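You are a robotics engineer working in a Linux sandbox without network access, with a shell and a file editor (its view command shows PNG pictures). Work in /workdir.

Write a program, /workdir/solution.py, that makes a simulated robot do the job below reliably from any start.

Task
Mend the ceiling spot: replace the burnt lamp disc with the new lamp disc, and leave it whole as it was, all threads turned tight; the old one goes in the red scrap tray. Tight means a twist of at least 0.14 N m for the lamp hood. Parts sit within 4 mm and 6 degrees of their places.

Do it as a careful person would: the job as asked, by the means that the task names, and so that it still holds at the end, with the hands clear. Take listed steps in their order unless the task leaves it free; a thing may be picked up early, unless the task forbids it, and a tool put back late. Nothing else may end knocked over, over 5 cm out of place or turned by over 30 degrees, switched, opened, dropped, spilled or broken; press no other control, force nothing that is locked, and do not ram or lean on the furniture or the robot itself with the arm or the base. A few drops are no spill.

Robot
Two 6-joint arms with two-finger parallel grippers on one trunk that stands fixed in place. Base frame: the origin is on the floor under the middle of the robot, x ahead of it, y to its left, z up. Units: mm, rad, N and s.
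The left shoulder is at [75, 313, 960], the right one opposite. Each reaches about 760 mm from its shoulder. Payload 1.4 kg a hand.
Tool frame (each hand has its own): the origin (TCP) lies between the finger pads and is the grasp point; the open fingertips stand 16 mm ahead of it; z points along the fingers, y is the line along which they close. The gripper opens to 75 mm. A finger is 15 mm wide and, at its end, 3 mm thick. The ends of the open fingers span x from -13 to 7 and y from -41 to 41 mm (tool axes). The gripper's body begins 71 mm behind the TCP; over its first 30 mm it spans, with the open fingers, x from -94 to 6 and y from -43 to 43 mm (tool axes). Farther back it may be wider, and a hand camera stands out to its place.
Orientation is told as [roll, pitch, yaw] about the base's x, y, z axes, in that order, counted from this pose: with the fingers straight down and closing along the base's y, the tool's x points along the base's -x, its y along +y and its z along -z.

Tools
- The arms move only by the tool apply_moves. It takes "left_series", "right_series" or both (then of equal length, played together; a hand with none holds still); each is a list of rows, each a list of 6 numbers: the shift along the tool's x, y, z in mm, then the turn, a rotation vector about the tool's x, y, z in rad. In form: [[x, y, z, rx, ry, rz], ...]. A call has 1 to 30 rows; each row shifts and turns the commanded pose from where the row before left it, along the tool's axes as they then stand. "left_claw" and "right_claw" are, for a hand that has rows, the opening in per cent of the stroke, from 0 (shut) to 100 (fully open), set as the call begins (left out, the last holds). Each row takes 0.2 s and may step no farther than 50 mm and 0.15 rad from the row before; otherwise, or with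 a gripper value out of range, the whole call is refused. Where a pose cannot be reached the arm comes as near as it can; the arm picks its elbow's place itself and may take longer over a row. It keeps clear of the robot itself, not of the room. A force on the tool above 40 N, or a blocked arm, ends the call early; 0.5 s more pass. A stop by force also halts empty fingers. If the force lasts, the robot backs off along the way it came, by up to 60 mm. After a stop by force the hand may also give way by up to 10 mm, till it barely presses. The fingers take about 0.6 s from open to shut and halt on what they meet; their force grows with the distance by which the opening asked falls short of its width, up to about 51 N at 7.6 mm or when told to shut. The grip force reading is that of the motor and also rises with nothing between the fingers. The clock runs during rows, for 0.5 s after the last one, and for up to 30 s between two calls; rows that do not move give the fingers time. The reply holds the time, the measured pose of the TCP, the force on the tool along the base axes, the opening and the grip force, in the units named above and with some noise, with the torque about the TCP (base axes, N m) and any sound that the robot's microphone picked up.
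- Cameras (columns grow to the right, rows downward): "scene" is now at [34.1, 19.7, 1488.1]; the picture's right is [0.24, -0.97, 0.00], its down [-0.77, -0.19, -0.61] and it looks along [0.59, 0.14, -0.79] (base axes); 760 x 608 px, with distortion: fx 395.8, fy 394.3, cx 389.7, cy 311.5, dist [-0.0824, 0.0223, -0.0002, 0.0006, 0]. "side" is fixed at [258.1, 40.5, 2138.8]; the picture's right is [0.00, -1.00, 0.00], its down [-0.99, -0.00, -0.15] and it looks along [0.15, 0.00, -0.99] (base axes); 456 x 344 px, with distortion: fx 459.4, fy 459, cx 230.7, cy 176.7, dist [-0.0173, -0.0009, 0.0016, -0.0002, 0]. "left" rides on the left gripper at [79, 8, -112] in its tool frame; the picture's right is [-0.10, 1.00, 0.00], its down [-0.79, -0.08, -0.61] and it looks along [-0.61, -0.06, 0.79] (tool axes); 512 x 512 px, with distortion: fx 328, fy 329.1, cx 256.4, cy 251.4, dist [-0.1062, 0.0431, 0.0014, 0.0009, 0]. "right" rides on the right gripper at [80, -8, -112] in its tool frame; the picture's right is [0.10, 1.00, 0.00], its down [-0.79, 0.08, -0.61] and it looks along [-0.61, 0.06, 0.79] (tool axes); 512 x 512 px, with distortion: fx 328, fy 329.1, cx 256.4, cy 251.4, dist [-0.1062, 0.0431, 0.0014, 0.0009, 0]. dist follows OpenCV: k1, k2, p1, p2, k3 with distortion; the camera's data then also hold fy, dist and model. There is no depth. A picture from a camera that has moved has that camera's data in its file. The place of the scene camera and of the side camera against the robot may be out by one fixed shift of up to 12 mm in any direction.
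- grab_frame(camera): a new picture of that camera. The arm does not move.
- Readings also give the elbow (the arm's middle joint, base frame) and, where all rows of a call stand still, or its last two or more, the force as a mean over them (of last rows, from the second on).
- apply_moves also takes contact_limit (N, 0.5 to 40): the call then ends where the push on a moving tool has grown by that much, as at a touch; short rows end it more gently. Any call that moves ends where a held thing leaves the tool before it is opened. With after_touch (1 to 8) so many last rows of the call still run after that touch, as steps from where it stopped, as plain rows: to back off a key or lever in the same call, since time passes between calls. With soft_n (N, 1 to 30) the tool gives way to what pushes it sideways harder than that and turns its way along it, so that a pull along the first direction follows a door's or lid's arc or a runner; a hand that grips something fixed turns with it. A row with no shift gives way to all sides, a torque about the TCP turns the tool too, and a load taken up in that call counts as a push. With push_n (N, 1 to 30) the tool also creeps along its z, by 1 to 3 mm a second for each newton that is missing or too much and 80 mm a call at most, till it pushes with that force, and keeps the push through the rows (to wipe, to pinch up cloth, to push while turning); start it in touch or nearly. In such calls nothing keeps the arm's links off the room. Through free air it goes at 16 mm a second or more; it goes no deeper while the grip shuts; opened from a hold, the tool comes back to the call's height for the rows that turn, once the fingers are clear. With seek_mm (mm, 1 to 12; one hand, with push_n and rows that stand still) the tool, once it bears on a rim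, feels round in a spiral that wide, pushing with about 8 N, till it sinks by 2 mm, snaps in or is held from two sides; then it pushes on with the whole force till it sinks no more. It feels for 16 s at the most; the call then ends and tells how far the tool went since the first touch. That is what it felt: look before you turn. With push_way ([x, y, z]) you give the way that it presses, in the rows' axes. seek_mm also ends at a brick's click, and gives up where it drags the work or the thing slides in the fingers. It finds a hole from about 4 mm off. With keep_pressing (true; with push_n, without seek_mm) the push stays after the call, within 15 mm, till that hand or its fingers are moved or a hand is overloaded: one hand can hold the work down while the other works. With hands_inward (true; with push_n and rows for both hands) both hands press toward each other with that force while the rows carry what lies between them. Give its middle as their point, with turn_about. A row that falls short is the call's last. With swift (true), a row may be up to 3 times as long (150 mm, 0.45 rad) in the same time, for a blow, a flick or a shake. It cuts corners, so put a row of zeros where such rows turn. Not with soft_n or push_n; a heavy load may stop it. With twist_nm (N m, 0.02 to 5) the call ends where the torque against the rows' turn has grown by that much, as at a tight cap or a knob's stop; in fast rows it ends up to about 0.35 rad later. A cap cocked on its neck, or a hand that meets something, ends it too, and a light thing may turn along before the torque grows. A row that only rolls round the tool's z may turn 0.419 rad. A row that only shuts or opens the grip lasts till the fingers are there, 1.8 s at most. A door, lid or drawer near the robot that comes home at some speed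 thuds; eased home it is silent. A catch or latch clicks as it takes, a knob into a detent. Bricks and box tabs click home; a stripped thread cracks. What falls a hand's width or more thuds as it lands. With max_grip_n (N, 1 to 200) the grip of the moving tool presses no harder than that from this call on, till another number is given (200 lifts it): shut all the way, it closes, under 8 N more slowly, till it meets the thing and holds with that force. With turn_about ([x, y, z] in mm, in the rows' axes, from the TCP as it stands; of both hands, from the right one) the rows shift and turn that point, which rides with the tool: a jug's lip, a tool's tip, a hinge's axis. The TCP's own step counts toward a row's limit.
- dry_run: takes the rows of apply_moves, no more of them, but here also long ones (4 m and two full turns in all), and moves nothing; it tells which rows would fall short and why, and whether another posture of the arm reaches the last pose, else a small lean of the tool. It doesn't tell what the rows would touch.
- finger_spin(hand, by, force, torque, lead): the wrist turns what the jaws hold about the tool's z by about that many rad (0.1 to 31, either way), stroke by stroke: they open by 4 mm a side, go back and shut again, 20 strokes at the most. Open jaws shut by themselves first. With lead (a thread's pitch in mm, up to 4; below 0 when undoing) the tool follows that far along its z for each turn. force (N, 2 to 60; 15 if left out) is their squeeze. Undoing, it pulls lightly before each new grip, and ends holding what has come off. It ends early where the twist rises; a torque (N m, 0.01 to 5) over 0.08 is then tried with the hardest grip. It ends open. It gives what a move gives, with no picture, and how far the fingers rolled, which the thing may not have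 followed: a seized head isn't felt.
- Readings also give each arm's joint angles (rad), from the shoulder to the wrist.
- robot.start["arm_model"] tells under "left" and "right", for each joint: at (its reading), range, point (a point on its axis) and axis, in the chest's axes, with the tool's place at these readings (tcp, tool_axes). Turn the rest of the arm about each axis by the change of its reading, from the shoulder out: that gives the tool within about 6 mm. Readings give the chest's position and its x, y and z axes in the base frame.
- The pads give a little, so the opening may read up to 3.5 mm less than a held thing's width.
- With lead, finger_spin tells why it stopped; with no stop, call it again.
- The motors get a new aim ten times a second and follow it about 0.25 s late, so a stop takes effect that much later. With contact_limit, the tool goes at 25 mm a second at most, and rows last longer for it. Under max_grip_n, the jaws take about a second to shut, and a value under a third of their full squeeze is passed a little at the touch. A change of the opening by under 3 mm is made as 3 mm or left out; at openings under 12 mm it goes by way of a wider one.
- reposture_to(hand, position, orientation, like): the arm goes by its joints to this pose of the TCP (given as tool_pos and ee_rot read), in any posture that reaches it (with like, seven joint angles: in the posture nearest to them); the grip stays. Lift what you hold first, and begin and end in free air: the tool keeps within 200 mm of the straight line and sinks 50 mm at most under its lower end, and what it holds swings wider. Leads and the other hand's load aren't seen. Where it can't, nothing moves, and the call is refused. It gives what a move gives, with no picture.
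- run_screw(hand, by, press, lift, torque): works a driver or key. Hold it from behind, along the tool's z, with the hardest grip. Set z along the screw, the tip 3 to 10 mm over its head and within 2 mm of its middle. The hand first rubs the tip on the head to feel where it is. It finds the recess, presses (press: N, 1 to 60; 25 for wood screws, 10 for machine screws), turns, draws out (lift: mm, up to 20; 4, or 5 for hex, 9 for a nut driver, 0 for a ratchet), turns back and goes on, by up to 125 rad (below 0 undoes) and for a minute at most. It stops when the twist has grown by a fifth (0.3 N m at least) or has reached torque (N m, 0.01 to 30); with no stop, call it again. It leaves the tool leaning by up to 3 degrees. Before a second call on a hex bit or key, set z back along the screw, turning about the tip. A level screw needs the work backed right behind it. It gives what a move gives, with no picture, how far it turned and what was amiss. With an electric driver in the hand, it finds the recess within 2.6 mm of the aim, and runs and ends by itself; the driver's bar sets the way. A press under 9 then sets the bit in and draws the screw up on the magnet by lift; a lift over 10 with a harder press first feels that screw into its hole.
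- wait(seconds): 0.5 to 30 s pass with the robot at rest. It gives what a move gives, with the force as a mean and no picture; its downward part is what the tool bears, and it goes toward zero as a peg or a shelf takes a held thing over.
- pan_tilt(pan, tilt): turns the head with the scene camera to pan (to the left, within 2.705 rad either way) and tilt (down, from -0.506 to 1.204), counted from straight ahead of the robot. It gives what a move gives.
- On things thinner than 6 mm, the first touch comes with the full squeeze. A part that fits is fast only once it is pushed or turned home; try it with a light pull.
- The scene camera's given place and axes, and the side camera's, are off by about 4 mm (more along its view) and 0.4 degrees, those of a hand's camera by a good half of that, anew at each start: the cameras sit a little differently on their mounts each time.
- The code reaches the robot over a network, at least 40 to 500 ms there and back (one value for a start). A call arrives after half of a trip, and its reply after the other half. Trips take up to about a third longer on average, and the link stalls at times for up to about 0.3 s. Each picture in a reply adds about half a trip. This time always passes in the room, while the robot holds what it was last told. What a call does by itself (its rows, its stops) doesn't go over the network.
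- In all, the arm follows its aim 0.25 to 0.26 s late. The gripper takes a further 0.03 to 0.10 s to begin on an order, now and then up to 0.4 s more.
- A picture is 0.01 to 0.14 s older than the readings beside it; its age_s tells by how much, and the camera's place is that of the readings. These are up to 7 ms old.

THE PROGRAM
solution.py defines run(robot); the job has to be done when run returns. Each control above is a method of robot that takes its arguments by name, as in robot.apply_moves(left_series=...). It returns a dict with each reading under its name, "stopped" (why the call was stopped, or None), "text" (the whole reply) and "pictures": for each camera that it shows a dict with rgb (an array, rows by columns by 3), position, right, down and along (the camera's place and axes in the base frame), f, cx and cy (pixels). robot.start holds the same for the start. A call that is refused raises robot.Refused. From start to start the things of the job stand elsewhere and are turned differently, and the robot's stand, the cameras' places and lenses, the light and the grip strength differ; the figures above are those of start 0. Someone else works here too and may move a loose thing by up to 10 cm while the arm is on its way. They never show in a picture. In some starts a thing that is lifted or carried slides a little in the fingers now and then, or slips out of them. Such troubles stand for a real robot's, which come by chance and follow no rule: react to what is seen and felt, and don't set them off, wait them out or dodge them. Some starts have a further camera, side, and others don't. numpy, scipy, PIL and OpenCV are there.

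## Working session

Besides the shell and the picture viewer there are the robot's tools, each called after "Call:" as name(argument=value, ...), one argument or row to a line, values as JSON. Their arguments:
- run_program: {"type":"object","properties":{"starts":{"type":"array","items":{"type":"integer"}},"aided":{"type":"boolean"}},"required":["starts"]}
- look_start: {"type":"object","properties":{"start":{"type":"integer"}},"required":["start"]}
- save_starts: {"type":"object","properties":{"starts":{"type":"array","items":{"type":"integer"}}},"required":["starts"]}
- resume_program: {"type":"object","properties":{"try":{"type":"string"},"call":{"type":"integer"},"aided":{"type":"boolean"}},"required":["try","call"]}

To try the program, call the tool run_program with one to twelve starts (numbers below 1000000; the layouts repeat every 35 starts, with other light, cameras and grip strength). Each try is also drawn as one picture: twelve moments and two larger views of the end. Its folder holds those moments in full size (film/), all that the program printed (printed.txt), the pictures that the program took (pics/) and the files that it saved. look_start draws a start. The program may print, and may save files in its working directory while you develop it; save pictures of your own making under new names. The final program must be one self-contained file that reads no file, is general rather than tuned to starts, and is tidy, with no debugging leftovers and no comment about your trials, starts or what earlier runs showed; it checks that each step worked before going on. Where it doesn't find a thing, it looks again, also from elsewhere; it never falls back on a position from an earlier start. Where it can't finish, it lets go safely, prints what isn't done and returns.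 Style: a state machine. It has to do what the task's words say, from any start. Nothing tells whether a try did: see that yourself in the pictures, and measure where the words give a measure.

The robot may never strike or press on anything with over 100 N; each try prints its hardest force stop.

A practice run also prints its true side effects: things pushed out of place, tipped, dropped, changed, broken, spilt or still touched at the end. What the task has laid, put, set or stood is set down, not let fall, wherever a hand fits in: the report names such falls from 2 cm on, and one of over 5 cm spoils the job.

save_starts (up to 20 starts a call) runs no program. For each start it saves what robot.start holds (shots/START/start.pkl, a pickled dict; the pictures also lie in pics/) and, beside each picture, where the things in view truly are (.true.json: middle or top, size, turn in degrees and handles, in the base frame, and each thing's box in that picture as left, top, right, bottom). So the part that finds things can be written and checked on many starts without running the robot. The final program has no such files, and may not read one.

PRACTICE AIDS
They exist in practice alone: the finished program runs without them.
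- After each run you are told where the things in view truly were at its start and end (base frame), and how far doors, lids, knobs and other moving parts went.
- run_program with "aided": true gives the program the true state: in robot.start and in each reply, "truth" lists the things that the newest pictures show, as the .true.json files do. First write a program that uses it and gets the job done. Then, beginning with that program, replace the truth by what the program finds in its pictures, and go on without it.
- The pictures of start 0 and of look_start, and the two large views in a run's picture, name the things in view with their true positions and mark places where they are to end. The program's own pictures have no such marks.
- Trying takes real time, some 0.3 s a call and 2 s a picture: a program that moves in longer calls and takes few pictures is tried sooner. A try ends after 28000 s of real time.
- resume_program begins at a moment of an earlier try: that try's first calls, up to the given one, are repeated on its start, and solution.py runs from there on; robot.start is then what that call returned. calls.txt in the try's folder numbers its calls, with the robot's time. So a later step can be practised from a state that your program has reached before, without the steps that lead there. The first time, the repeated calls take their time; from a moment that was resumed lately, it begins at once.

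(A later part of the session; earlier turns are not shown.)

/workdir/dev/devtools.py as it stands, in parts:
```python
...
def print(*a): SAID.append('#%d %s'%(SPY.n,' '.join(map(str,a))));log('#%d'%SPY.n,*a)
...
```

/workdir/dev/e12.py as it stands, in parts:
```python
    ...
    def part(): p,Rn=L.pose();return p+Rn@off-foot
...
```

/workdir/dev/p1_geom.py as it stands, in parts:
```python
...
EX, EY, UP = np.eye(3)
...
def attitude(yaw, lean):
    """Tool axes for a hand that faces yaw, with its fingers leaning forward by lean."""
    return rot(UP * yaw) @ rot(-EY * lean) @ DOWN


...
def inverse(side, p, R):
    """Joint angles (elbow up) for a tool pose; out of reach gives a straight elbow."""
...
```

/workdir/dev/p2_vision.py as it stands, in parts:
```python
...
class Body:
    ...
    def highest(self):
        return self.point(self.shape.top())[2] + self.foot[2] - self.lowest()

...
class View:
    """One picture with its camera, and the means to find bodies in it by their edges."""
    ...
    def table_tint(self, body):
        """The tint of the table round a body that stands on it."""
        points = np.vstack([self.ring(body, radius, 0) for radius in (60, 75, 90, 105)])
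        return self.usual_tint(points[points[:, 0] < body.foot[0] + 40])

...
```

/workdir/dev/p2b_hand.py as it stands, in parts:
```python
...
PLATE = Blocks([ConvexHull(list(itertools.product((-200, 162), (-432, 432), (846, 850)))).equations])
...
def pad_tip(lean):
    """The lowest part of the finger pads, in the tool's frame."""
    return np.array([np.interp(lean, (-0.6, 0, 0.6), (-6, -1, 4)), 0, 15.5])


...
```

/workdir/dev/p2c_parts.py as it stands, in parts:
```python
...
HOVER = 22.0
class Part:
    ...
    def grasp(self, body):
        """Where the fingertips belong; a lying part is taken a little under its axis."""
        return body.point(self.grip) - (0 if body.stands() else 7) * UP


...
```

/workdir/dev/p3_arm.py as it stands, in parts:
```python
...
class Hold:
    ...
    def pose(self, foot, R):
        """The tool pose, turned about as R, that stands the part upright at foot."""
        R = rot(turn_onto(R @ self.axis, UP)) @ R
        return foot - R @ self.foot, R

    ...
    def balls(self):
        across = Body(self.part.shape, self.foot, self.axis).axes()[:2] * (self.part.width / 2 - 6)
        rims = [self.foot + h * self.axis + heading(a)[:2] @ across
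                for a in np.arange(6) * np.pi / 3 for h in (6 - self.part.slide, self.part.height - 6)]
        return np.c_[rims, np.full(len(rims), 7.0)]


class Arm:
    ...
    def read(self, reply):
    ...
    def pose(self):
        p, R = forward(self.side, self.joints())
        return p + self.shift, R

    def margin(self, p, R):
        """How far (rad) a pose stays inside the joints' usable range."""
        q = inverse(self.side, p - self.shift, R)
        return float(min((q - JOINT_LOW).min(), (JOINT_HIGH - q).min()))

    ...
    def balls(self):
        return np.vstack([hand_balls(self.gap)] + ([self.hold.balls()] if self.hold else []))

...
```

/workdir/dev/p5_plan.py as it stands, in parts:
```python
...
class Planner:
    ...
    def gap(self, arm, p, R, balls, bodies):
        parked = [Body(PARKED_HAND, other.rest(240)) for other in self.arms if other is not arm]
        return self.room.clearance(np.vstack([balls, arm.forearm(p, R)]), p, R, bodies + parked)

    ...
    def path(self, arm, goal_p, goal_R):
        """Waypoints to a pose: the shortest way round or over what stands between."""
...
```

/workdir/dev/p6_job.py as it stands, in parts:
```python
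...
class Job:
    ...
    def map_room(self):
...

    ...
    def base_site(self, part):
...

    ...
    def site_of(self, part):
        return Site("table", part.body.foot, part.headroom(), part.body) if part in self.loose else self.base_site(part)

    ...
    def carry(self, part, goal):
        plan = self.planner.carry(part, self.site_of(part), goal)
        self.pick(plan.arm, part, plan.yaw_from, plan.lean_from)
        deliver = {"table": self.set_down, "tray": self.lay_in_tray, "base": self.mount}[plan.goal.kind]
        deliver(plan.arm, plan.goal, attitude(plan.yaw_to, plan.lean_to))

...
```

```bash
cd /workdir/dev; sed -n 301,740p p6_job.py
```

```text
        return float(np.interp(height, (HOOD_TIGHT, HOOD_LOOSE), (THREAD, 0)))

    def place_spot(self, foot, close=False):
        self.spot = Body(self.stack(self.mounted), at_height(foot, self.table))
        self.seen_close = close
        if self.planner:
            self.planner.bodies = self.bodies()

    def place_part(self, part, body):
        part.body = Body(part.shape, body.foot, body.axis).at_rest(self.table)
        self.loose = [other for other in self.loose if other is not part] + [part]
        if self.planner:
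            self.planner.bodies = self.bodies()

    def lose(self, part):
        self.false_leads.append(part.body.foot)
        self.leads.append(part.body.foot)
        self.loose.remove(part)
        raise Trouble("the %s is not where it was" % part.name)

    def head_view(self, pose):
        self.robot.pan_tilt(pan=pose[0], tilt=pose[1])
        view = View(self.robot.grab_frame(camera="scene")["pictures"]["scene"])
        view.eye += self.scene_shift
        view.blockers.append(PLATE)
        return view

    def find_spot(self, view):
        """Finds the spot with the scene camera, and shifts that camera to agree with the hand's."""
        shapes = [self.stack(self.mounted)] + [self.stack(None)] * self.unsure
        for shape in shapes if self.spot else ():
            body = view.find(Body(shape, self.spot.foot), 22, (15, 3, 0.01))
            if body.quality > 0.55:
                shift = self.seen_close * (self.spot.foot - body.foot)
                view.eye += shift
                self.scene_shift += shift
                self.place_spot(body.foot + shift)
                return True
        for shape in shapes:
            body = view.search(shape, np.array([430, 60, self.table]), 430, lambda v, b: is_white(v, b, 38, 7.6))
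            if body and body.quality > 0.5:
                self.place_spot(body.foot)
                return True
        return False

    def find_again(self, view, parts):
        """Finds parts where they were; one whose place does not show is taken to be still there."""
        for part in filter(self.lacks, parts):
            body = part.body.at_rest(self.table)
            if shown_share(view, body) > 0.7:
                body = view.find(body, 10, body.spread(8))
                if body.quality < GOOD_FIT or not self.looks_like(part, view, body):
                    continue
            self.place_part(part, body)
            view.blockers.append(part.body)

    def find_anew(self, view, parts, centre, reach):
        """Finds the tray and missing parts within reach of centre; of rival fits the best supported one counts."""
        if not self.tray:
            tray = Tray(view, centre, reach - 70)
            self.tray = tray if tray.body.quality > 0.6 else None
        if self.tray and self.lacks(self.burnt):
            self.scrapped = self.tray.holds_disc(view)
        fits = [(view.search(part.shape, centre, reach, lambda v, b: self.looks_like(part, v, b)), part)
                for part in dict.fromkeys(parts) if self.lacks(part)]
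        for body, part in sorted((fit for fit in fits if fit[0]), key=lambda fit: -fit[0].evidence):
            if body.quality > GOOD_FIT and self.lacks(part) and self.looks_like(part, view, body):
                self.place_part(part, body)
                view.blockers.append(part.body)

    def find_lying_hood(self, view, centre, reach):
        if self.lacks(self.hood):
            body = view.search(HOOD_TUBE, centre, reach, lambda v, b: self.looks_like(self.hood, v, b),
                               [heading(yaw) for yaw in np.arange(12) * np.pi / 12])
            if body and body.quality > 0.55:
                self.place_part(self.hood, body)

    def looks_like(self, part, view, body):
        crowded = any(span(body.middle(), other.middle()) < body.shape.radius() + min(other.shape.radius(), 45) - 6
                      for other in self.bodies())
        refuted = sum(span(body.foot, lead) < 15 for lead in self.false_leads) > 1
        if crowded or refuted or shown_share(view, body) < 0.55 or not on_table(view, body):
            return False
        return part is not self.new or is_white(view, body, 19, 12)

    def map_room(self):
        self.planner = Planner(Room(self.overview, self.table, self.bodies()), self.arms, self.bodies())

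    def bare_place(self, arm):
        """A place for the held part that a new picture shows to be bare, or None."""
        view = self.head_view(self.head_pose)
        view.wood = self.overview.wood
        self.planner.room.bare = Room(view, self.table, self.bodies()).bare
        return self.planner.resting_place(arm)

    def base_site(self, part):
        return Site("base", self.spot.point(part.seat), max(part.headroom(), part.entry + part.hover() - part.seat), self.spot)

    def tray_site(self):
        return Site("tray", self.tray.body.point(TRAY_FLOOR), 45, self.tray.body, self.tray.yaw)

    def site_of(self, part):
        return Site("table", part.body.foot, part.headroom(), part.body) if part in self.loose else self.base_site(part)

    # ------------------------------------------------------------ looking closely

    def calibrate(self, arm, target, across, height):
        """Learns where the hand truly is by looking at a standing body from several sides."""
        arm.cal, tints = Calibration(arm.side), []
        arm.cal.set_target(target.foot, across, height)
        for turn, lean in TOUR:
            pose = self.planner.vantage(arm, target.point(target.shape.top() / 2), turn, lean)
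            if pose:
                self.travel(arm, pose)
                view = arm.look()
                view.blockers += self.planner.others(target)
                body = view.find_widely(Body(target.shape, arm.cal.x[18:]), 20 if tints else 55, (20, 20, 0.08), 0.15)
                if body.quality > SURE_FIT and arm.cal.observe(arm.joints(), view.eye, body):
                    tints.append(view.table_tint(body))
        if len(tints) < 3:
            raise Trouble("the %s hand's camera has lost sight of its target" % arm.side)
        arm.calibrated, arm.wood = True, np.nanmedian(tints, 0)

    def enlist(self, arm, target):
        """Calibrates an arm that has not worked yet, so that it agrees with the other on where a body stands."""
        if not arm.calibrated:
            self.calibrate(arm, target, 8, 3)
            arm.shift = target.foot - arm.cal.x[18:]

    def look_at(self, point, distances):
        """A picture of a point by whichever hand gets there, or None."""
        for arm in sorted(self.arms, key=lambda a: span(point, SHOULDER[a.side]) - 200 * a.calibrated):
            for lean, turn in itertools.product((0.2, 0.45, -0.1, 0.7), (0, 0.7, -0.7)):
                if self.planner.vantage(arm, point, turn, lean, distances):
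                    self.park(but=arm)
                    self.enlist(arm, self.spot)
                    pose = self.planner.vantage(arm, point, turn, lean, distances)
                    if pose:
                        self.travel(arm, pose)
                        return arm.look()
        return None

    def see_base(self, view, pieces, reach):
        body = view.find(Body(self.stack(pieces), self.spot.foot), reach, (reach, 3, 0.006))
        if body.quality < GOOD_FIT:
            raise Trouble("the spot is not where it was")
        self.place_spot(body.foot, close=True)
        return body

    def measure(self, view, under, part):
        """How a part sits on top of others on the base."""
        top = view.find_widely(Body(part.shape, self.spot.point(part.seat + 1)), 10, (5, 5, 0.08), 0.32)
        view.blockers.append(top)
        base = view.find(Body(self.stack(under), self.spot.foot), 6, (6, 3, 0.006))
        view.blockers.pop()
        sight = top.point(part.height / 2) - view.eye
        aside = unit(np.cross(UP, sight))
        offset, upward = top.point(part.height / 2) - base.point(part.seat + part.height / 2), np.cross(sight, aside)
        rise, tilt = (offset @ upward) / upward[2], np.linalg.norm(np.cross(top.axis, base.axis))
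        good = min(top.quality, base.quality) > GOOD_FIT and max(abs(rise), abs(offset @ aside)) < 3 and tilt < 0.08
        return Seating(top.evidence + base.evidence, rise, good, under, part, top)

    def see_part(self, arm, part, reach):
        """Where a standing or mounted part is, by the hand's camera."""
        view = arm.look()
        if part is self.crooked:
            self.see_base(view, None, reach)
            body = view.find_widely(part.body, reach, (5, 5, 0.08), 0.15)
            if body.quality < GOOD_FIT:
                raise Trouble("the %s is not seen on the base" % part.name)
            part.body = body
        elif part in self.loose:
            body = view.find(part.body, reach, part.body.spread(reach))
            if body.quality > GOOD_FIT:
                self.place_part(part, body)
            elif shown_share(view, part.body) > 0.35:
                self.lose(part)
            else:
                body = part.body
        else:
            base = self.see_base(view, self.mounted, reach)
            body = Body(part.shape, base.point(part.seat), base.axis)
        return body

    def see_hold(self, arm):
        """Checks how the part sits in the fingers; gives the picture, with the part as a blocker."""
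        view, part = arm.look(), arm.hold.part
        before = arm.held()
        body = view.find_widely(before, 10, (5, 5, 0.06), 0.22, part.slide)
        if abs(arm.gap - part.width) > 3.5 or body.quality < GOOD_FIT:
            raise Trouble("the %s is not in the fingers as it should be" % part.name)
        still = view.refine(before, before, (0.2, 0.3, 0.003), (2, 1.5, 1.5))
        if still.quality > body.quality - 0.06:
            body = still
        arm.hold.settle(body, *arm.pose())
        view.blockers.append(body)
        return view

    # ------------------------------------------------------------ moving and carrying

    def travel(self, arm, pose):
        arm.move(*self.planner.path(arm, *pose))

    def park(self, but=None):
        for arm in self.arms:
            R = attitude(PARK_YAW[arm.side], arm.hold.lean() if arm.hold else 0.1)
            places = [arm.rest(out) + up * UP for out in (210, 270, 330) for up in (45, 0)]
            p = next((p for p in places if arm.margin(p, R) > 0), places[0])
            if arm is not but and np.linalg.norm(arm.pose()[0] - p) > 25:
                waypoints = self.planner.path(arm, p, R) if self.planner else [(p, R)]
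                arm.move(*waypoints, step=28 if arm.hold else 42, turn=0.13)

    def lift_clear(self, arm):
        """Rises straight up, as far as the arm reaches, till hand and load are over the spot's top."""
        p, R = arm.pose()
        lowest = min(p[2] - 18, arm.held().foot[2] if arm.hold else np.inf)
        heights = [h for h in np.arange(10, self.table + 135 - lowest, 10) if arm.margin(p + h * UP, R) > -0.03]
        if heights:
            arm.rise(heights[-1], step=8)

    def approach(self, arm, part, yaw, lean):
        """Brings the open fingers down round a part; along its axis if it sits crooked."""
        body = part.body if part in self.loose or part is self.crooked else Body(part.shape, self.spot.point(part.seat))
        self.enlist(arm, body if part in self.loose and body.stands() else self.spot)
        if arm.gap < OPEN - 3:
            arm.claw(OPEN)
        tip, bias = pad_tip(lean), np.zeros(3)

        def pose_over(body, height):
            way = body.axis if part is self.crooked else UP
            R = rot(turn_onto(UP, way)) @ attitude(yaw, lean)
            return part.grasp(body) + height * way - R @ tip, R

        depth = body.highest() - part.grasp(body)[2]
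        self.travel(arm, pose_over(body, depth + HOVER + 2))
        body = self.see_part(arm, part, 22)
        arm.move(pose_over(body, depth + 7), pose_over(body, 9), step=9)
        for attempt in range(8):
            goal = part.grasp(self.see_part(arm, part, 8)) + 0.6 * UP
            miss = arm.place(tip) - goal
            if abs(miss[2]) < (5 if part is self.hood else 1.7) and np.hypot(*miss[:2]) < 2.5:
                return
            if attempt > 1:
                bias = np.clip(bias - 0.6 * miss, -4, 4)
            if miss[2] < 1.7:
                arm.rise(10)
            arm.glide(tip, goal + bias)
        raise Trouble("the fingers do not settle round the %s" % part.name)

    def carry(self, part, goal):
        plan = self.planner.carry(part, self.site_of(part), goal)
        self.pick(plan.arm, part, plan.yaw_from, plan.lean_from)
        deliver = {"table": self.set_down, "tray": self.lay_in_tray, "base": self.mount}[plan.goal.kind]
        deliver(plan.arm, plan.goal, attitude(plan.yaw_to, plan.lean_to))

    def pick(self, arm, part, yaw, lean):
        self.approach(arm, part, yaw, lean)
        arm.claw(0)
        if abs(arm.gap - part.width + 0.7) > 2.2:
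            raise Trouble("the fingers have not closed on the %s" % part.name)
        arm.hold = Hold(part, self.see_part(arm, part, 5), *arm.pose())
        p, R = arm.pose()
        if part in self.loose:
            self.loose.remove(part)
            self.planner.bodies = self.bodies()
            arm.move((p + part.hover() * UP, R), step=9)
            return
        if part is self.crooked:
            self.unsure = True
            arm.move(arm.hold.pose(at_height(self.spot.foot, arm.held().foot[2] + 4), R), step=2, turn=0.03, touching=True)
            p, R = arm.pose()
        arm.move((p + 10 * UP, R), step=4)
        base = self.see_hold(arm).find(Body(self.stack(self.under(part)), self.spot.point(4)), 8, (5, 8, 0.03))
        if base.foot[2] > self.table + 4:
            self.set_thread(np.pi if part is self.hood else 0)
            raise Trouble("the base comes up with the %s" % part.name)
        arm.move((p + (part.entry + part.hover() - part.seat) * UP, R), step=9)
        self.mounted, self.crooked = self.under(part), None
        self.set_thread(0)
        self.place_spot(self.spot.foot, self.seen_close)

    @staticmethod
    def touch_down(arm, foot):
        """Lowers the held part till it stands at foot, or on something higher."""
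        for height in (*np.arange(arm.held().foot[2] - foot[2] - 9, 3, -9), -2.5, -6, -10):
            arm.glide(arm.hold.foot, foot + height * UP, touching=True, upright=height > 0)
            reached = arm.held().foot[2] - foot[2]
            if reached > height + (1.2 if height < 0 and reached < 5 else 8):
                break

    @staticmethod
    def let_go(arm, opening, rise):
        arm.hold = None
        arm.claw(opening)
        arm.rise(rise)

    def stand(self, arm):
        """Stands the held part on the table under it."""
        part, body = arm.hold.part, arm.held()
        self.touch_down(arm, body.foot + (self.table - body.lowest()) * UP)
        self.place_part(part, arm.held())
        self.let_go(arm, OPEN, part.headroom())

    def stand_holds(self):
        for arm in self.arms:
            if arm.hold:
                self.stand(arm)

    def set_down(self, arm, site, R):
        self.travel(arm, arm.hold.pose(site.foot + arm.hold.part.hover() * UP, R))
        self.see_hold(arm)
        arm.move(arm.hold.pose(site.foot + 9 * UP, R), step=8)
        self.stand(arm)

    def lay_in_tray(self, arm, site, R):
        self.travel(arm, arm.hold.pose(site.foot + site.rise * UP, R))
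        tray = Tray(self.see_hold(arm), self.tray.body.foot, 30)
        if tray.body.quality < 0.3 or span(tray.body.foot, site.foot) > 18:
            raise Trouble("the tray is not where it was")
        foot = (site.foot + tray.body.point(TRAY_FLOOR)) / 2
        arm.move(arm.hold.pose(foot + 9 * UP, R), step=9)
        self.touch_down(arm, foot)
        self.leads.append(foot)
        self.let_go(arm, self.burnt.width + 9, site.rise)
        self.scrapped = tray.holds_disc(arm.look())

    def mount(self, arm, site, R):
        """Puts the held part on the base; where it lands high, lifts it and tries a little aside."""
        part = arm.hold.part
        self.travel(arm, arm.hold.pose(self.spot.point(part.entry + part.hover()), R))
        self.see_base(self.see_hold(arm), self.mounted, 22)
        for nudge in itertools.islice(self.nudges, 4):
            if self.slip_on(arm, R, nudge):
                break
            arm.rise(self.table + part.entry + 14 - arm.held().foot[2], step=7)
        else:
            raise Trouble("the %s does not go on" % part.name)
        self.mounted, self.nudges = self.mounted + part.pieces, itertools.cycle(NUDGES)
        self.place_spot(self.spot.foot, close=True)
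        self.let_go(arm, OPEN, part.headroom())
        if not self.measure(arm.look(), self.under(part), part).good:
            raise Trouble("the %s does not seem to sit well" % part.name)

    def slip_on(self, arm, R, nudge):
        """Lowers the held part by sight, on a slant, so that no joint turns back. Tells whether it got home."""
        part, bearing = arm.hold.part, arm.bearing(self.spot.foot)
        across = heading(bearing + np.pi / 2)
        aside = nudge[0] * heading(bearing) + nudge[1] * across
        arm.move(arm.hold.pose(self.spot.point(part.entry + HOVER) + 7 * across, R), step=7)
        base = self.see_base(self.see_hold(arm), self.mounted, 8)
        for height, slant in ((13, 3.5), (6, 0.5), (2.5, 0)):
            goal = base.point(part.entry + height) + aside + slant * across
            if slant or span(arm.held().foot, goal) > 1.1:
                arm.glide(arm.hold.foot, goal, touching=not slant, upright=True)
                base = self.see_base(self.see_hold(arm), self.mounted, 6)
        for height in (*part.stops, part.seat - 1.5):
            for deeper in (0, 2):
                arm.glide(arm.hold.foot, base.point(height - deeper) + aside, touching=True, upright=height > part.seat)
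                base = self.see_base(self.see_hold(arm), self.mounted, 6)
                if arm.held().foot[2] - base.foot[2] < height + (7 if height > part.seat else 4.3):
                    break
            else:
                return False
            aside = np.zeros(3)
        return True

    # ------------------------------------------------------------ the hood's thread

    def reach_hood(self):
        sweep = self.planner.sweep(self.hood, self.site_of(self.hood))
        self.approach(sweep.arm, self.hood, sweep.yaw, sweep.lean)
        return sweep

    def swing_to(self, sweep, yaw):
        """Takes the open hand round the hood's axis till it faces yaw."""
        start, point = facing(sweep.arm.pose()[1]), self.spot.point(self.hood.seat + self.hood.grip)
        yaws = np.linspace(start, yaw, int(abs(yaw - start) / 0.12) + 2)
        sweep.arm.follow(eased([grip_pose(point, a, sweep.lean) for a in yaws]))

    def grip_hood(self, sweep, yaw):
        """Shuts the fingers on the hood with the hand facing yaw; gives the yaw reached."""
        arm, tip = sweep.arm, pad_tip(sweep.lean)
        self.swing_to(sweep, yaw)
        for _ in range(2):
            goal = self.see_part(arm, self.hood, 8).point(self.hood.grip)
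            if span(arm.place(tip), goal) < 3:
                break
            arm.glide(tip, goal)
        arm.claw(0)
        if abs(arm.gap - self.hood.width) > 3.5:
            raise Trouble("the fingers have not closed on the hood")
        return facing(arm.pose()[1])

    @staticmethod
    def firm_press(arm):
        """Presses the held hood down so that the table holds the base; gives the force that the arm allows."""
        arm.follow([arm.pose()] * 2, press=14)
        return min(FIRM_PRESS, 14 + 32 - np.linalg.norm(arm.force))

    def turn_hood(self, sweep, angle, press):
        """Turns the held hood anticlockwise by angle while pressing down; gives the twist at the end."""
        arm, (p, R) = sweep.arm, sweep.arm.pose()
        turns = [rot(UP * a) for a in np.r_[0, np.linspace(0, angle, int(abs(angle) / 0.12) + 2)]]
        try:
            arm.follow(eased([(self.spot.foot + turn @ (p - self.spot.foot), turn @ R) for turn in turns]), press=press)
        finally:
            self.set_thread(self.thread - (facing(arm.pose()[1]) - facing(R)) * (0.96 if angle > 0 else 1))
        return float(arm.torque[2])

    @staticmethod
    def running_twist(readings):
        return float(np.median([0.05] + readings))

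    def feels_tight(self, twists):
        """The twist has risen well over what is asked, or has stayed over it while the base turns along."""
        risen = len(twists) > 1 and twists[-1] > TIGHT_TWIST and twists[-2] > 0.1
        return bool(risen or len(twists) > 5 and np.median(twists[-6:]) > LEAST_TWIST)

    @staticmethod
    def release_hood(sweep):
        sweep.arm.follow([sweep.arm.pose()] * 2, touching=True)
        sweep.arm.claw(OPEN)

    def withdraw(self, sweep):
        self.swing_to(sweep, sweep.yaw)
        sweep.arm.rise(self.hood.headroom())


def run(robot):
    Job(robot).run()
```

```bash
cd /workdir/dev; cat devtools.py; cat t40.py; cat vt.py; cat off.sh lg.sh x_resume.py; ls /workdir/runs | tail -30; df -h /workdir | tail -1
```

```text
# ======== development only
import pickle,time,sys,traceback
np.set_printoptions(precision=2,suppress=True,linewidth=190)
import types
_print=print;_log=open('log.txt','w')
def log(*a): _print(*a,file=_log,flush=True)
SAID=[]
def print(*a): SAID.append('#%d %s'%(SPY.n,' '.join(map(str,a))));log('#%d'%SPY.n,*a)
class Spy:
    def __init__(s,robot):
        s._r=robot;s.start=robot.start;s.Refused=robot.Refused;s.truth=robot.start.get('truth');s.n=0;s.last=robot.start;s.pics=0;s.seen={}
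    def __getattr__(s,name):
        def f(**kw):
            r=getattr(s._r,name)(**kw);s.n+=1;s.pics+=name=='grab_frame'
            if 'truth' in r:
                s.truth=r['truth']
                if name=='grab_frame':s.tell()
            if 'clock' in r:s.last=r
            extra=[l for l in r['text'].split('\n') if not l.startswith(('left_','right_','chest','head','clock','left joints','right joints','taken'))]
            if extra:log('  !',s.n,name,extra)
            if any('leant' in l or 'force' in l for l in extra):SAID.append('#%d %s'%(s.n,extra))
            return r
        return f
    def tell(s):
        out=[]
        for t in s.truth or []:
            if any(w in t['name'] for w in('lamp','reflector','lens','louvre','tray')):
                v=np.array(t.get('centre',t.get('top'))+[t['yaw'],t.get('tilt',0)]);n=t['name'].replace('spot lamp ','').replace('lamp ','')
                if n not in s.seen or np.abs(v-s.seen[n]).max()>0:out.append('%s %d %d %d y%d t%d'%(n,*v))
                s.seen[n]=v
        if out:log('    T',s.n,' | '.join(out))
def brief(x):
    if isinstance(x,Seating):return 'e%.0f rise %.1f %s %s'%(x.evidence,x.rise,x.good,brief(x.body))
    if isinstance(x,Body):return 'B%s ax%s q%.2f e%.0f'%(x.foot.round(1),(x.axis[:2]*100).round(1),x.quality,x.evidence)
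    if isinstance(x,Part):return '+'.join(p.name[:5] for p in x.pieces)
    if isinstance(x,Arm):return x.side
    if isinstance(x,Site):return '%s%s'%(x.kind,x.foot.round())
    if isinstance(x,(float,np.floating)):return '%.2f'%x
    if isinstance(x,(tuple,list)) and len(x)>10:return '..'
    if isinstance(x,(tuple,list)):return '('+' '.join(brief(y) for y in x)+')'
    if isinstance(x,np.ndarray):return str(x) if x.ndim==1 else ''
    if isinstance(x,(View,Shape)) or callable(x):return ''
    return str(x)
def trace(cls,name,args=True,after=None,indent='  '):
    f=getattr(cls,name)
    def g(self,*a,**k):
        try:r=f(self,*a,**k)
        except Trouble as e:
            log(indent+name,SPY.n,'TROUBLE',e);raise
        log(indent+name,SPY.n,brief(a) if args else '','->',brief(r),after(self,*a) if after else '');return r
    g.__name__=name;setattr(cls,name,g)
def state(name):
    f=getattr(Job,name)
    def g(self):
        log('==',name,SPY.n,'t=%.0f'%SPY.last['clock'])
        if name!='survey' and name!='decide':
            rb=self.robot;self.robot=None
            for a in self.arms:a.robot=None
            pl=self.planner;ov=self.overview;self.planner=self.overview=None
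            try:pickle.dump(self,open('job%d.pkl'%SPY.n,'wb'))
            except Exception as e:log('no pickle',e)
            self.robot=rb;self.planner=pl;self.overview=ov
            for a in self.arms:a.robot=rb
        return f(self)
    g.__name__=name;setattr(Job,name,g)
_look=Arm.look
def look(self):
    v=_look(self);b=v.blockers[0];v.name='v%03d'%SPY.n
    pickle.dump(dict(jpg=cv2.imencode('.png',v.rgb)[1],position=v.eye,right=v.axes[0],down=v.axes[1],along=v.axes[2],f=v.focal[0],fy=v.focal[1],cx=v.centre[0],cy=v.centre[1],dist=v.dist,hand=(b.p,b.R,self.gap),truth=SPY.truth),open(v.name+'.pkl','wb'));return v
Arm.look=look
SENDS=[];_send=Arm.send
def send(self,aims,**k):
    a0,m0=self.aim.copy(),self.motors.copy();r=_send(self,aims,**k)
    SENDS.append(dict(n=SPY.n,side=self.side,a0=a0,m0=m0,aims=np.array(aims),m1=self.motors.copy(),load=self.load.copy(),band=self.band.copy(),way=self.way.copy(),stop=r,by=[sys._getframe(i).f_code.co_name for i in (1,2,3,4)],F=self.force,T=self.torque));return r
Arm.send=send
_find=View.find
def find(self,guess,reach,spread):
    b=_find(self,guess,reach,spread)
    if sys._getframe(1).f_code.co_name not in('search','<listcomp>','<genexpr>'):log('      find',SPY.n,sys._getframe(1+(sys._getframe(1).f_code.co_name=='find_widely')).f_code.co_name,'r%d'%reach,brief(b),'d',(b.foot-guess.foot).round(1))
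    return b
View.find=find
for n in 'survey inspect stand_up search learn_arm unscrew take_off scrap put_on tighten put_aside finish recover give_up'.split():state(n)
trace(View,'search',indent='      ');trace(Planner,'carry');trace(Planner,'righting');trace(View,'edginess',args=False);trace(Room,'small_things');trace(Planner,'sweep')
trace(Job,'calibrate',after=lambda s,a,*_:'%s %s %s band %s'%((a.cal.x[:12]*1000).round(),a.cal.x[12:15],a.cal.x[18:],(a.band*1000).round()))
trace(Job,'measure');trace(Job,'place_part',indent='    ');trace(Tray,'holds_disc',args=False);trace(Job,'slip_on',after=lambda s,a,*_:'foot %s F%s'%(a.held().foot-s.spot.foot,a.force))
trace(Job,'turn_hood',args=False,after=lambda s,w,y,p:'yaw %.2f by %.2f press %.0f F%s turns %.2f'%(facing(w.arm.pose()[1]),y,p,w.arm.force,s.thread/2/np.pi))
trace(Job,'see_hold',args=False,indent='    ',after=lambda s,a:'%s %s gap %.1f'%(a.hold.foot,a.hold.axis*100,a.gap))
def gl(a,pt,g,*_):
    m=a.place(pt)-g;b=a.bearing(g);return '%s z%.1f miss r%.1f t%.1f z%.1f'%(sys._getframe(2).f_code.co_name,g[2]-740,m@heading(b),m@heading(b+np.pi/2),m[2])
trace(Arm,'glide',args=False,indent='    ',after=gl)
trace(Arm,'claw',indent='    ',after=lambda a,o:'gap %.1f'%a.gap)
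trace(Tray,'__init__',args=False,indent='      tray',after=lambda t,*a:'%s yaw %.0f'%(brief(t.body),np.degrees(t.yaw)))
_run=run
MOST_TROUBLES=8
def run(robot):
    global SPY
    _m=types.ModuleType(__name__);_m.__dict__.update(globals());sys.modules[__name__]=_m
    SPY=Spy(robot);t=time.process_time()
    try:_run(SPY)
    except Exception:print(traceback.format_exc())
    print('end clock %.0f pics %d cpu %.0f'%(SPY.last['clock'],SPY.pics,time.process_time()-t))
    pickle.dump(SENDS,open('sends.pkl','wb'))
    for l in SAID if len(SAID)<7 else SAID[:3]+['... %d more'%(len(SAID)-6)]+SAID[-3:]:_print(l[-700:] if 'Traceback' in l else l[:130])
import re
class RB:start=pickle.load(open('/workdir/shots/0/start.pkl','rb'))
J=Job(RB);names={'+'.join(p.name[:5] for p in x.pieces):x for x in J.singles+J.piles}
def dataset(runs):
    out=[]
    for r in runs:
        part=None
        for l in open(r+'/log.txt'):
            m=re.match(r'  carry \d+ \((.*?) (base|table)\[',l)
            if m:part=names[m.group(1)]
            m=re.match(r'\s+find (\d+) (see_part|see_hold) r\d+ B\[(.*?)\] ax\[(.*?)\] q([\d.]+)',l)
            if m and part:
                ax=np.array(m.group(4).split(),float)/100
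                out.append((r+'/v%03d.pkl'%int(m.group(1)),m.group(2),part,Body(part.shape,np.array(m.group(3).split(),float),np.r_[ax,np.sqrt(1-ax@ax)]),float(m.group(5))))
    return out
def grain(v):return np.median(np.abs(v.slopes[::3,::3]).reshape(-1,4),0)
if __name__=='__main__':
    for r in sorted(glob.glob('/workdir/runs/035*')):
        v=loadv(sorted(glob.glob(r+'/v1[5-9]*.pkl'))[0]);L=v.light[::2,::2];S=np.abs(v.slopes[::2,::2])
        print(r[-8:],' '.join('L%d:%.2f/%.2f'%(a,np.median(S[(L>a)&(L<b)][:,0]),np.median(S[(L>a)&(L<b)][:,1])) for a,b in((14,24),(24,40),(40,70),(70,120),(120,250)) if ((L>a)&(L<b)).sum()>300))
# offline vision tools (exec after the parts)
import pickle,glob,sys
sys.modules["<run_path>"]=sys.modules["__main__"]
np.set_printoptions(precision=2,suppress=True,linewidth=170)
def loadv(fn):
    d=pickle.load(open(fn,'rb'))
    if 'jpg' in d:d['rgb']=cv2.imdecode(d['jpg'],1)
    v=View(d);v.truth=d.get('truth')
    if d.get('hand') is not None:v.blockers.append(hand_blocks(*d['hand']))
    v.name=fn.split('/')[-1];return v
def draw(v,bodies,zoom=3,size=None,gamma=.6,flip=True,text='',out=520):
    P=np.vstack([v.outline(b)[1] for b in bodies]);c=(P.min(0)+P.max(0))/2
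    size=size or int(max(np.ptp(P,axis=0).max()*1.25,60));zoom=out/size
    M=np.array([[zoom,0,out/2-zoom*c[0]],[0,zoom,out/2-zoom*c[1]]])
    im=(255*(v.rgb/255.)**gamma).astype('uint8')[...,::-1]
    im=cv2.warpAffine(np.ascontiguousarray(im),M,(out,out),flags=cv2.INTER_CUBIC)
    for b,col in zip(bodies,[(0,255,0),(255,0,255),(0,200,255),(255,200,0)]*5):
        for p in v.outline(b)[1]:
            q=M@np.r_[p,1];cv2.circle(im,(int(q[0]*16),int(q[1]*16)),20,col,-1,cv2.LINE_AA,4)
    if flip:im=np.ascontiguousarray(im[::-1,::-1])
    cv2.putText(im,getattr(v,'name','')+' '+' '.join('%.2f'%b.quality for b in bodies)+' '+text,(4,16),0,.5,(0,255,255),1);return im
def sheet(ims,cols,fn):
    ims=ims+[ims[0]*0]*(-len(ims)%cols)
    cv2.imwrite(fn,np.vstack([np.hstack(ims[i:i+cols]) for i in range(0,len(ims),cols)]))
def geo(items,shape,fixed=(),W=1.5,spread=(5,5,.03),rounds=4):
    """items: [view, body]; adjusts radius and height of the rims, radius of the walls"""
    for _ in range(rounds):
        nr=len(shape.rims);n=2*nr+len(shape.walls);A=np.eye(n)/1.0**2;B=np.zeros(n);cnt=np.zeros(n);good=np.zeros(n)
        for it in items:
            v,b=it[:2];pr=it[2] if len(it)>2 else b;b=v.refine(Body(shape,b.foot,b.axis),pr,spread,(2,1.5,1.5));it[1]=b
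            P,px,N,C,K=v.outline(b);s=v.sees(px);P,px,N,C,K=P[s],px[s],N[s],C[s],K[s].astype(int)
            way,w,g=v.offsets(P,px,N,C,W);w0=w*(abs(way)<.9);w=w/(1+(way/.7)**2)**2
            X=P-b.foot;radial=unit(X-np.outer(X@b.axis,b.axis));G=np.zeros((len(P),n));i=np.arange(len(P));r=K<nr
            G[i[r],2*K[r]]=(g*radial).sum(1)[r];G[i[r],2*K[r]+1]=(g@b.axis)[r];G[i[~r],K[~r]+nr]=(g*radial).sum(1)[~r]
            col=np.where(r,2*K,K+nr);np.add.at(cnt,col,1);np.add.at(good,col,w0)
            J=np.c_[g,np.cross(X,g)];tie=np.diag(np.array(spread,float)[[0,0,1,2,2,2]]**-2)
            I=np.linalg.inv(J.T@(J*w[:,None])+tie);GW=G.T*w;GJ=GW@J
            A+=GW@G-GJ@I@GJ.T;B+=GW@way-GJ@I@(J.T@(w*way))
        for f in fixed:A[f,f]+=1e6
        d=np.linalg.solve(A,B)
        shape=Shape([(round(r+d[2*k],2),round(h+d[2*k+1],2),c,s) for k,(r,h,c,s) in enumerate(shape.rims)],[(round(r+d[2*nr+k],2),a,b) for k,(r,a,b) in enumerate(shape.walls)],shape.solids)
    for k,r in enumerate(shape.rims):print('  rim',[float(x) for x in r[:2]],r[2:],'n',cnt[2*k],'good %.2f'%(good[2*k]/max(cnt[2*k],1)))
    for k,r in enumerate(shape.walls):print('  wall',[float(x) for x in r],'n',cnt[2*nr+k],'good %.2f'%(good[2*nr+k]/max(cnt[2*nr+k],1)))
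    return shape
def scatter(x,y,c=None,xl=None,yl=None,size=(560,170),xt=(),yt=(),title=''):
    im=np.full((size[1],size[0],3),255,np.uint8);xl=xl or (min(x),max(x));yl=yl or (min(y),max(y))
    X=lambda v:int((v-xl[0])/(xl[1]-xl[0])*(size[0]-40)+30);Y=lambda v:int(size[1]-14-(v-yl[0])/(yl[1]-yl[0])*(size[1]-20))
    for v,l in xt:cv2.line(im,(X(v),0),(X(v),size[1]),(215,215,215));cv2.putText(im,str(l),(X(v)-8,size[1]-2),0,.35,(0,0,0))
    for v in yt:cv2.line(im,(0,Y(v)),(size[0],Y(v)),(215,215,215));cv2.putText(im,str(v),(0,Y(v)),0,.35,(0,0,0))
    for k,(a,b) in enumerate(zip(x,y)):
        col=(0,0,0) if c is None else tuple(int(v) for v in cv2.applyColorMap(np.uint8([[255*min(1,c[k])]]),cv2.COLORMAP_JET)[0,0])
        cv2.circle(im,(X(a),Y(b)),2,col,-1)
    cv2.putText(im,title,(40,12),0,.45,(0,0,0));return im
#!/bin/bash
cd /workdir/dev; cat p1_geom.py p2_vision.py p2b_hand.py p2c_parts.py p3_arm.py p4_room.py p5_plan.py p6_job.py vt.py $1 > /tmp/off_$$.py; shift; python3 /tmp/off_$$.py "$@"; rm /tmp/off_$$.py
#!/bin/bash
# lg.sh run from to [exclude-regex]
python3 - "$@" <<'PY'
import sys,re
run,a,b=sys.argv[1],int(sys.argv[2]),int(sys.argv[3]);ex=sys.argv[4] if len(sys.argv)>4 else 'find_things|find_spot|tray__|claw'
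n=0
for l in open('/workdir/runs/%s/log.txt'%run):
    m=re.match(r'\s*(?:==)?\s*[#!]?\s*[A-Za-z_]*\s*(\d+)',l)
    if m:n=int(m.group(1))
    if a<=n<=b and not re.search(ex,l):
        l=re.sub(r'\s+',' ',l.strip()).replace('-> None ','').replace('[ ','[').replace(' ]',']').replace('reflector with lens and louvre','optics');print(l[:170])
PY


def _resume(self):
    j=pickle.load(open(RESUME,'rb'));rb=self.robot
    for k in 'table scene_shift thread tight scrapped'.split():setattr(self,k,getattr(j,k))
    mine={p.name:p for p in self.singles+self.piles}
    self.mounted=[mine[p.name] for p in j.mounted];self.set_thread(j.thread)
    for a,b in zip(self.arms,j.arms):
        a.cal.__dict__.update(b.cal.__dict__);a.calibrated,a.wood,a.shift,a.band=b.calibrated,b.wood,b.shift,b.band
    self.place_spot(j.spot.foot,True)
    for p in j.loose:self.place_part(mine[p.name],Body(p.shape,p.body.foot,p.body.axis))
    self.leads=list(j.leads);self.unsure=j.unsure
    _jrun(self)
_jrun=Job.run;Job.run=_resume
028_start3
028_start30
028_start4
028_start7
029_start0
029_start7
030_start7
031_start7
032_start10
032_start11
032_start2
032_start30
032_start4
032_start5
032_start8
032_start9
033_start5
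034_start5
035_start10
035_start11
035_start12
035_start13
035_start14
035_start15
035_start16
035_start17
035_start18
035_start19
035_start20
035_start30
/dev/vda        252G  5.1G   77G   7% /
```

```bash
cd /workdir/dev; ./lg.sh 035_start11 150 215 'claw|tray|search |find |measure' | head -80; ls /workdir/runs/035_start11/*.pkl | grep job; cat t39.py
```

```text
T 152 base 317 96 769 y-48 t0
T 154 burnt disc 317 95 808 y-48 t0
see_hold 154 -> [1.64 0.52 16.94] [-26.27 0.09 -96.49] gap 45.6
T 157 burnt disc 508 -113 798 y-70 t1
see_hold 157 -> [1.51 0.35 16.74] [-26.23 0.04 -96.5] gap 45.6
glide 159 touch_down z3.0 miss r-0.9 t-0.8 z1.3
T 162 burnt disc 512 -111 753 y-71 t0
holds_disc 162 -> True
== survey 162 t=360
place_part 165 (new d B[218.1 199. 741.7] ax[-0. -0.] q0.55 e9) -> None
place_part 165 (hood B[496.8 83.5 741.6] ax[-0. 0.] q0.89 e38) -> None
place_part 165 (refle+lens+louvr B[355. -22.1 741.6] ax[0. 0.] q0.86 e37) -> None
== put_on 165 t=365
carry 165 (new d table[218. 199. 742.] base[328. 99. 794.]) -> (1.03 left -0.20 -0.37 -0.20 -0.64 base[328. 99. 794.])
T 167 new disc 199 260 749 y82 t0
#167 Trouble in put_on: the new disc is not where it was
== recover 167 t=371
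== put_aside 170 t=378
== survey 170 t=378
place_part 173 (hood B[496.8 83.5 741.6] ax[-0. 0.] q0.88 e38) -> None
place_part 173 (refle+lens+louvr B[355. -22.1 741.6] ax[0. -0.] q0.86 e37) -> None
place_part 173 (new d B[208.3 262.2 741.7] ax[0. -0.] q0.53 e7) -> None
== inspect 173 t=383
== survey 175 t=389
place_part 178 (hood B[497.1 83.1 741.7] ax[0. 0.] q0.88 e38) -> None
place_part 178 (refle+lens+louvr B[355.3 -22.6 741.7] ax[0. -0.] q0.86 e37) -> None
place_part 178 (new d B[208.5 262. 741.6] ax[0. -0.] q0.52 e7) -> None
== put_on 178 t=401
carry 178 (new d table[208. 262. 742.] base[328. 99. 794.]) -> (1.42 left -0.20 -0.25 -0.20 -0.64 base[328. 99. 794.])
#178 Trouble in put_on: no clear path for the left arm
== recover 178 t=401
== put_aside 178 t=401
== survey 178 t=401
place_part 180 (hood B[497.1 83.1 741.6] ax[0. 0.] q0.88 e38) -> None
place_part 180 (refle+lens+louvr B[355.3 -22.6 741.6] ax[0. -0.] q0.86 e37) -> None
place_part 180 (new d B[208.5 262. 741.6] ax[0. -0.] q0.52 e7) -> None
== put_on 180 t=404
carry 180 (new d table[208. 262. 742.] base[329. 99. 794.]) -> (1.42 left -0.20 -0.25 -0.20 -0.64 base[329. 99. 794.])
#180 Trouble in put_on: no clear path for the left arm
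== recover 180 t=404
== put_aside 180 t=404
== survey 180 t=404
place_part 182 (hood B[497.2 83.1 741.6] ax[-0. 0.] q0.88 e38) -> None
place_part 182 (refle+lens+louvr B[355.3 -22.6 741.6] ax[0. -0.] q0.86 e37) -> None
place_part 182 (new d B[208.5 262. 741.6] ax[0. -0.] q0.51 e6) -> None
== put_on 182 t=407
carry 182 (new d table[208. 262. 742.] base[329. 99. 794.]) -> (1.42 left -0.20 -0.25 -0.20 -0.64 base[329. 99. 794.])
#182 Trouble in put_on: no clear path for the left arm
== recover 182 t=407
== put_aside 182 t=407
== survey 182 t=407
place_part 184 (hood B[497.1 83.1 741.6] ax[-0. 0.] q0.88 e38) -> None
place_part 184 (refle+lens+louvr B[355.3 -22.6 741.6] ax[0. -0.] q0.87 e38) -> None
place_part 184 (new d B[210.7 263.8 741.6] ax[0. -0.] q0.50 e6) -> None
== put_on 184 t=410
carry 184 (new d table[211. 264. 742.] base[329. 99. 794.]) -> (1.21 left -0.20 -0.04 -0.20 -0.64 base[329. 99. 794.])
#184 Trouble in put_on: no clear path for the left arm
== recover 184 t=410
== put_aside 184 t=410
== survey 184 t=410
place_part 186 (hood B[497.1 83.1 741.6] ax[-0. 0.] q0.88 e37) -> None
place_part 186 (refle+lens+louvr B[355.3 -22.6 741.6] ax[0. -0.] q0.86 e37) -> None
place_part 186 (new d B[208.5 262.1 741.4] ax[-0. -0.] q0.52 e7) -> None
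== put_on 186 t=412
carry 186 (new d table[209. 262. 742.] base[329. 99. 794.]) -> (1.42 left -0.20 -0.25 -0.20 -0.64 base[329. 99. 794.])
#186 Trouble in put_on: no clear path for the left arm
== recover 186 t=412
== put_aside 186 t=412
== survey 186 t=412
place_part 188 (hood B[497.2 83.1 741.6] ax[-0. 0.] q0.88 e37) -> None
place_part 188 (refle+lens+louvr B[355.3 -22.6 741.6] ax[0. -0.] q0.86 e37) -> None
place_part 188 (new d B[208.5 262. 741.6] ax[0. -0.] q0.52 e7) -> None
== put_on 188 t=415
carry 188 (new d table[208. 262. 742.] base[329. 99. 794.]) -> (1.42 left -0.20 -0.25 -0.20 -0.64 base[329. 99. 794.])
#188 Trouble in put_on: no clear path for the left arm
== recover 188 t=415
== put_aside 188 t=415
== survey 188 t=415
place_part 190 (hood B[497.2 83.1 741.6] ax[-0. 0.] q0.88 e37) -> None
place_part 190 (refle+lens+louvr B[355.3 -22.6 741.6] ax[0. -0.] q0.86 e37) -> None
/workdir/runs/035_start11/job106.pkl
/workdir/runs/035_start11/job126.pkl
/workdir/runs/035_start11/job165.pkl
/workdir/runs/035_start11/job167.pkl
/workdir/runs/035_start11/job170.pkl
/workdir/runs/035_start11/job173.pkl
/workdir/runs/035_start11/job178.pkl
/workdir/runs/035_start11/job180.pkl
/workdir/runs/035_start11/job182.pkl
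/workdir/runs/035_start11/job184.pkl
/workdir/runs/035_start11/job186.pkl
/workdir/runs/035_start11/job188.pkl
/workdir/runs/035_start11/job190.pkl
/workdir/runs/035_start11/job25.pkl
/workdir/runs/035_start11/job4.pkl
/workdir/runs/035_start11/job86.pkl
import json,time
def truth0(k):
    T=json.load(open(glob.glob('/workdir/shots/%d/pics/*scene.true.json'%(k%35))[0]));T=T if isinstance(T,list) else T.get('things',T)
    return {t['name']:t for t in T}
class RB:start=pickle.load(open('/workdir/shots/0/start.pkl','rb'))
for k in map(int,sys.argv[1:]) if sys.argv[1:] else range(35):
    T=truth0(k);g=lambda w:at_height(next(t.get('centre',t.get('top')) for n,t in T.items() if w in n),740)
    j=Job(RB);j.arms[0].calibrated=True;j.mounted=[];j.place_spot(g('hood'));j.new.body=Body(DISC,g('new'));j.loose=[j.new]
    r=Room.__new__(Room);r.table=740;r.points=grid(np.array([500.0,60.0,740]),400,600,4.);r.depth=np.full(r.points.shape[:2],-300.)
    r.bare=np.minimum(np.minimum(np.linalg.norm(r.points-g('hood'),axis=-1)-45,np.linalg.norm(r.points-g('new'),axis=-1)-23),r.points[...,0]-215)
    P=Planner(r,j.arms,j.bodies());j.set_thread(0);out=[]
    for part,a,b in((j.new,j.site_of(j.new),j.base_site(j.new)),(j.hood,j.base_site(j.hood),None),(j.burnt,j.base_site(j.burnt),Site('tray',g('tray')+4*UP,45,None,.7))):
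        c=P.carry(part,a,b);out.append('%.1f %s l%.2f y%.1f>%.1f %s'%(c.cost,c.arm.side[0],c.lean_from,c.yaw_from,c.yaw_to,c.goal.kind))
    print(k,' | '.join(out))
```

```bash
cd /workdir/dev; cat t35.py | head -20; ls /workdir/runs/035_start11/pics | grep scene | tail -12; cat > t41.py <<'E'
exec(open('t35.py').read().split('\n')[0]) if 0 else None
import json
def loadp(fn):
    d=json.load(open(fn.replace('.png','.json')));d['rgb']=cv2.imread(fn)[...,::-1].copy();return View(d)
j=pickle.load(open('/workdir/runs/035_start11/job178.pkl','rb'))
f=sorted(glob.glob('/workdir/runs/035_start11/pics/*scene.png'));print([x.split('/')[-1] for x in f][-12:])
E
./off.sh t41.py
```

```text
import json,os
def loadp(png):
    d=json.load(open(png[:-4]+'.json'));d['rgb']=cv2.imread(png)[...,::-1];v=View(d);v.name=png;return v
def truth0(k):
    T=json.load(open(glob.glob('/workdir/shots/%d/pics/*scene.true.json'%(k%35))[0]));T=T if isinstance(T,list) else T.get('things',T)
    return {t['name']:t for t in T}
if __name__=='__main__':
  pics=[(k,glob.glob('/workdir/shots/%d/pics/*scene.png'%k)[0]) for k in range(35)]
  for r in sorted(glob.glob('/workdir/runs/032_*'))+sorted(glob.glob('/workdir/runs/028_*')):
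    pics+=[(int(r.split('start')[1]),p) for p in sorted(glob.glob(r+'/pics/*scene.png'))[1:4:2]]
  for k,p in pics:
    v=loadp(p);v.blockers.append(PLATE);t=next(t for n,t in truth0(k).items() if 'tray' in n);c=np.array(t.get('centre',t.get('top')),float);c[2]=740
    pts=grid(np.array([430,60,751.]),440,440,2.);seen,tint=v.shows(pts),v.tint(pts);lit=seen&(tint[...,0]>=np.percentile(tint[seen][:,0],60));m=np.median(tint[lit][:,1])
    ins=Tray.inset(pts-c,np.radians(t['yaw']));tr=Tray(v,np.array([430,60,740.]),360)
    print(k,p.split('/')[3][:3],'in',np.percentile(tint[...,1][ins>6]-m,[10,50,90]),'out',np.percentile(tint[...,1][(ins<-25)&seen]-m,[90,99,99.9]),'err %.0f q%.2f'%(span(tr.body.foot,c),tr.body.quality))
213_scene.json
213_scene.png
215_scene.json
215_scene.png
217_scene.json
217_scene.png
219_scene.json
219_scene.png
221_scene.json
221_scene.png
223_scene.json
223_scene.png
['111_scene.png', '133_scene.png', '155_scene.png', '198_scene.png', '206_scene.png', '211_scene.png', '213_scene.png', '215_scene.png', '217_scene.png', '219_scene.png', '221_scene.png', '223_scene.png']/tmp/off_7136.py:1927: DeprecationWarning: Pickle, copy, and deepcopy support will be removed from itertools in Python 3.14.
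  j=pickle.load(open('/workdir/runs/035_start11/job178.pkl','rb'))
```

```bash
cd /workdir/dev; cat > t41.py <<'E'
import json,warnings;warnings.simplefilter('ignore')
def loadp(fn):
    d=json.load(open(fn.replace('.png','.json')));d['rgb']=cv2.imread(fn)[...,::-1].copy();return View(d)
j=pickle.load(open('/workdir/runs/035_start11/job178.pkl','rb'))
v=loadp('/workdir/runs/035_start11/pics/211_scene.png');v.eye+=j.scene_shift;v.blockers.append(PLATE);v.wood=v.table_tint(j.spot);j.overview=v;j.map_room()
P=j.planner;arm=j.arms[0];part=j.new
c=P.carry(part,j.site_of(part),j.base_site(part));print(c[:6])
tip=pad_tip(c.lean_from);R=attitude(c.yaw_from,c.lean_from);b=part.body
depth=b.highest()-part.grasp(b)[2];g=part.grasp(b)+(depth+HOVER+2)*UP-R@tip
print('from',arm.pose()[0],'goal',g,arm.margin(g,R),P.gap(arm,g,R,arm.balls(),P.bodies),arm.margin(*arm.pose()),P.gap(arm,*arm.pose(),arm.balls(),P.bodies))
for h in range(0,220,20):print(h,'%.2f %.1f'%(arm.margin(g+h*UP,R),P.gap(arm,g+h*UP,R,arm.balls(),P.bodies)),inverse('left',g+h*UP,R))
print(P.path(arm,g,R))
E
./off.sh t41.py
```

```text
(np.float64(1.4233922271905681), <__main__.Arm object at 0x7fb95ab106e0>, -0.2, np.float64(-0.25069527450292994), -0.2, np.float64(-0.6427601575871588))
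from [ 250.89  391.62 1003.18] goal [208.93 261.86 798.77] 0.4579329054767909 22.560089201813227 0.12787788324466853 84.14498562518625
0 0.46 22.6 [-0.25  0.23  2.44  0.67  0.   -0.  ]
20 0.49 22.6 [-0.25  0.16  2.41  0.76  0.   -0.  ]
40 0.52 22.7 [-0.25  0.1   2.38  0.86  0.   -0.  ]
60 0.52 23.6 [-0.25  0.05  2.34  0.95  0.   -0.  ]
80 0.43 29.4 [-0.25  0.01  2.29  1.04  0.   -0.  ]
100 0.34 41.6 [-0.25 -0.03  2.24  1.13  0.   -0.  ]
120 0.25 53.6 [-0.25 -0.06  2.18  1.22  0.   -0.  ]
140 0.17 67.4 [-0.25 -0.08  2.12  1.3   0.   -0.  ]
160 0.09 70.0 [-0.25 -0.09  2.05  1.38  0.   -0.  ]
180 0.01 71.7 [-0.25 -0.1   1.98  1.46  0.   -0.  ]
200 -0.07 84.2 [-0.25 -0.1   1.9   1.54  0.   -0.  ]Traceback (most recent call last):
  File "/tmp/off_7157.py", line 1934, in <module>
    print(P.path(arm,g,R))
          ~~~~~~^^^^^^^^^
  File "/tmp/off_7157.py", line 1136, in path
    raise Trouble("no clear path for the %s arm" % arm.side)
Trouble: no clear path for the left arm
```

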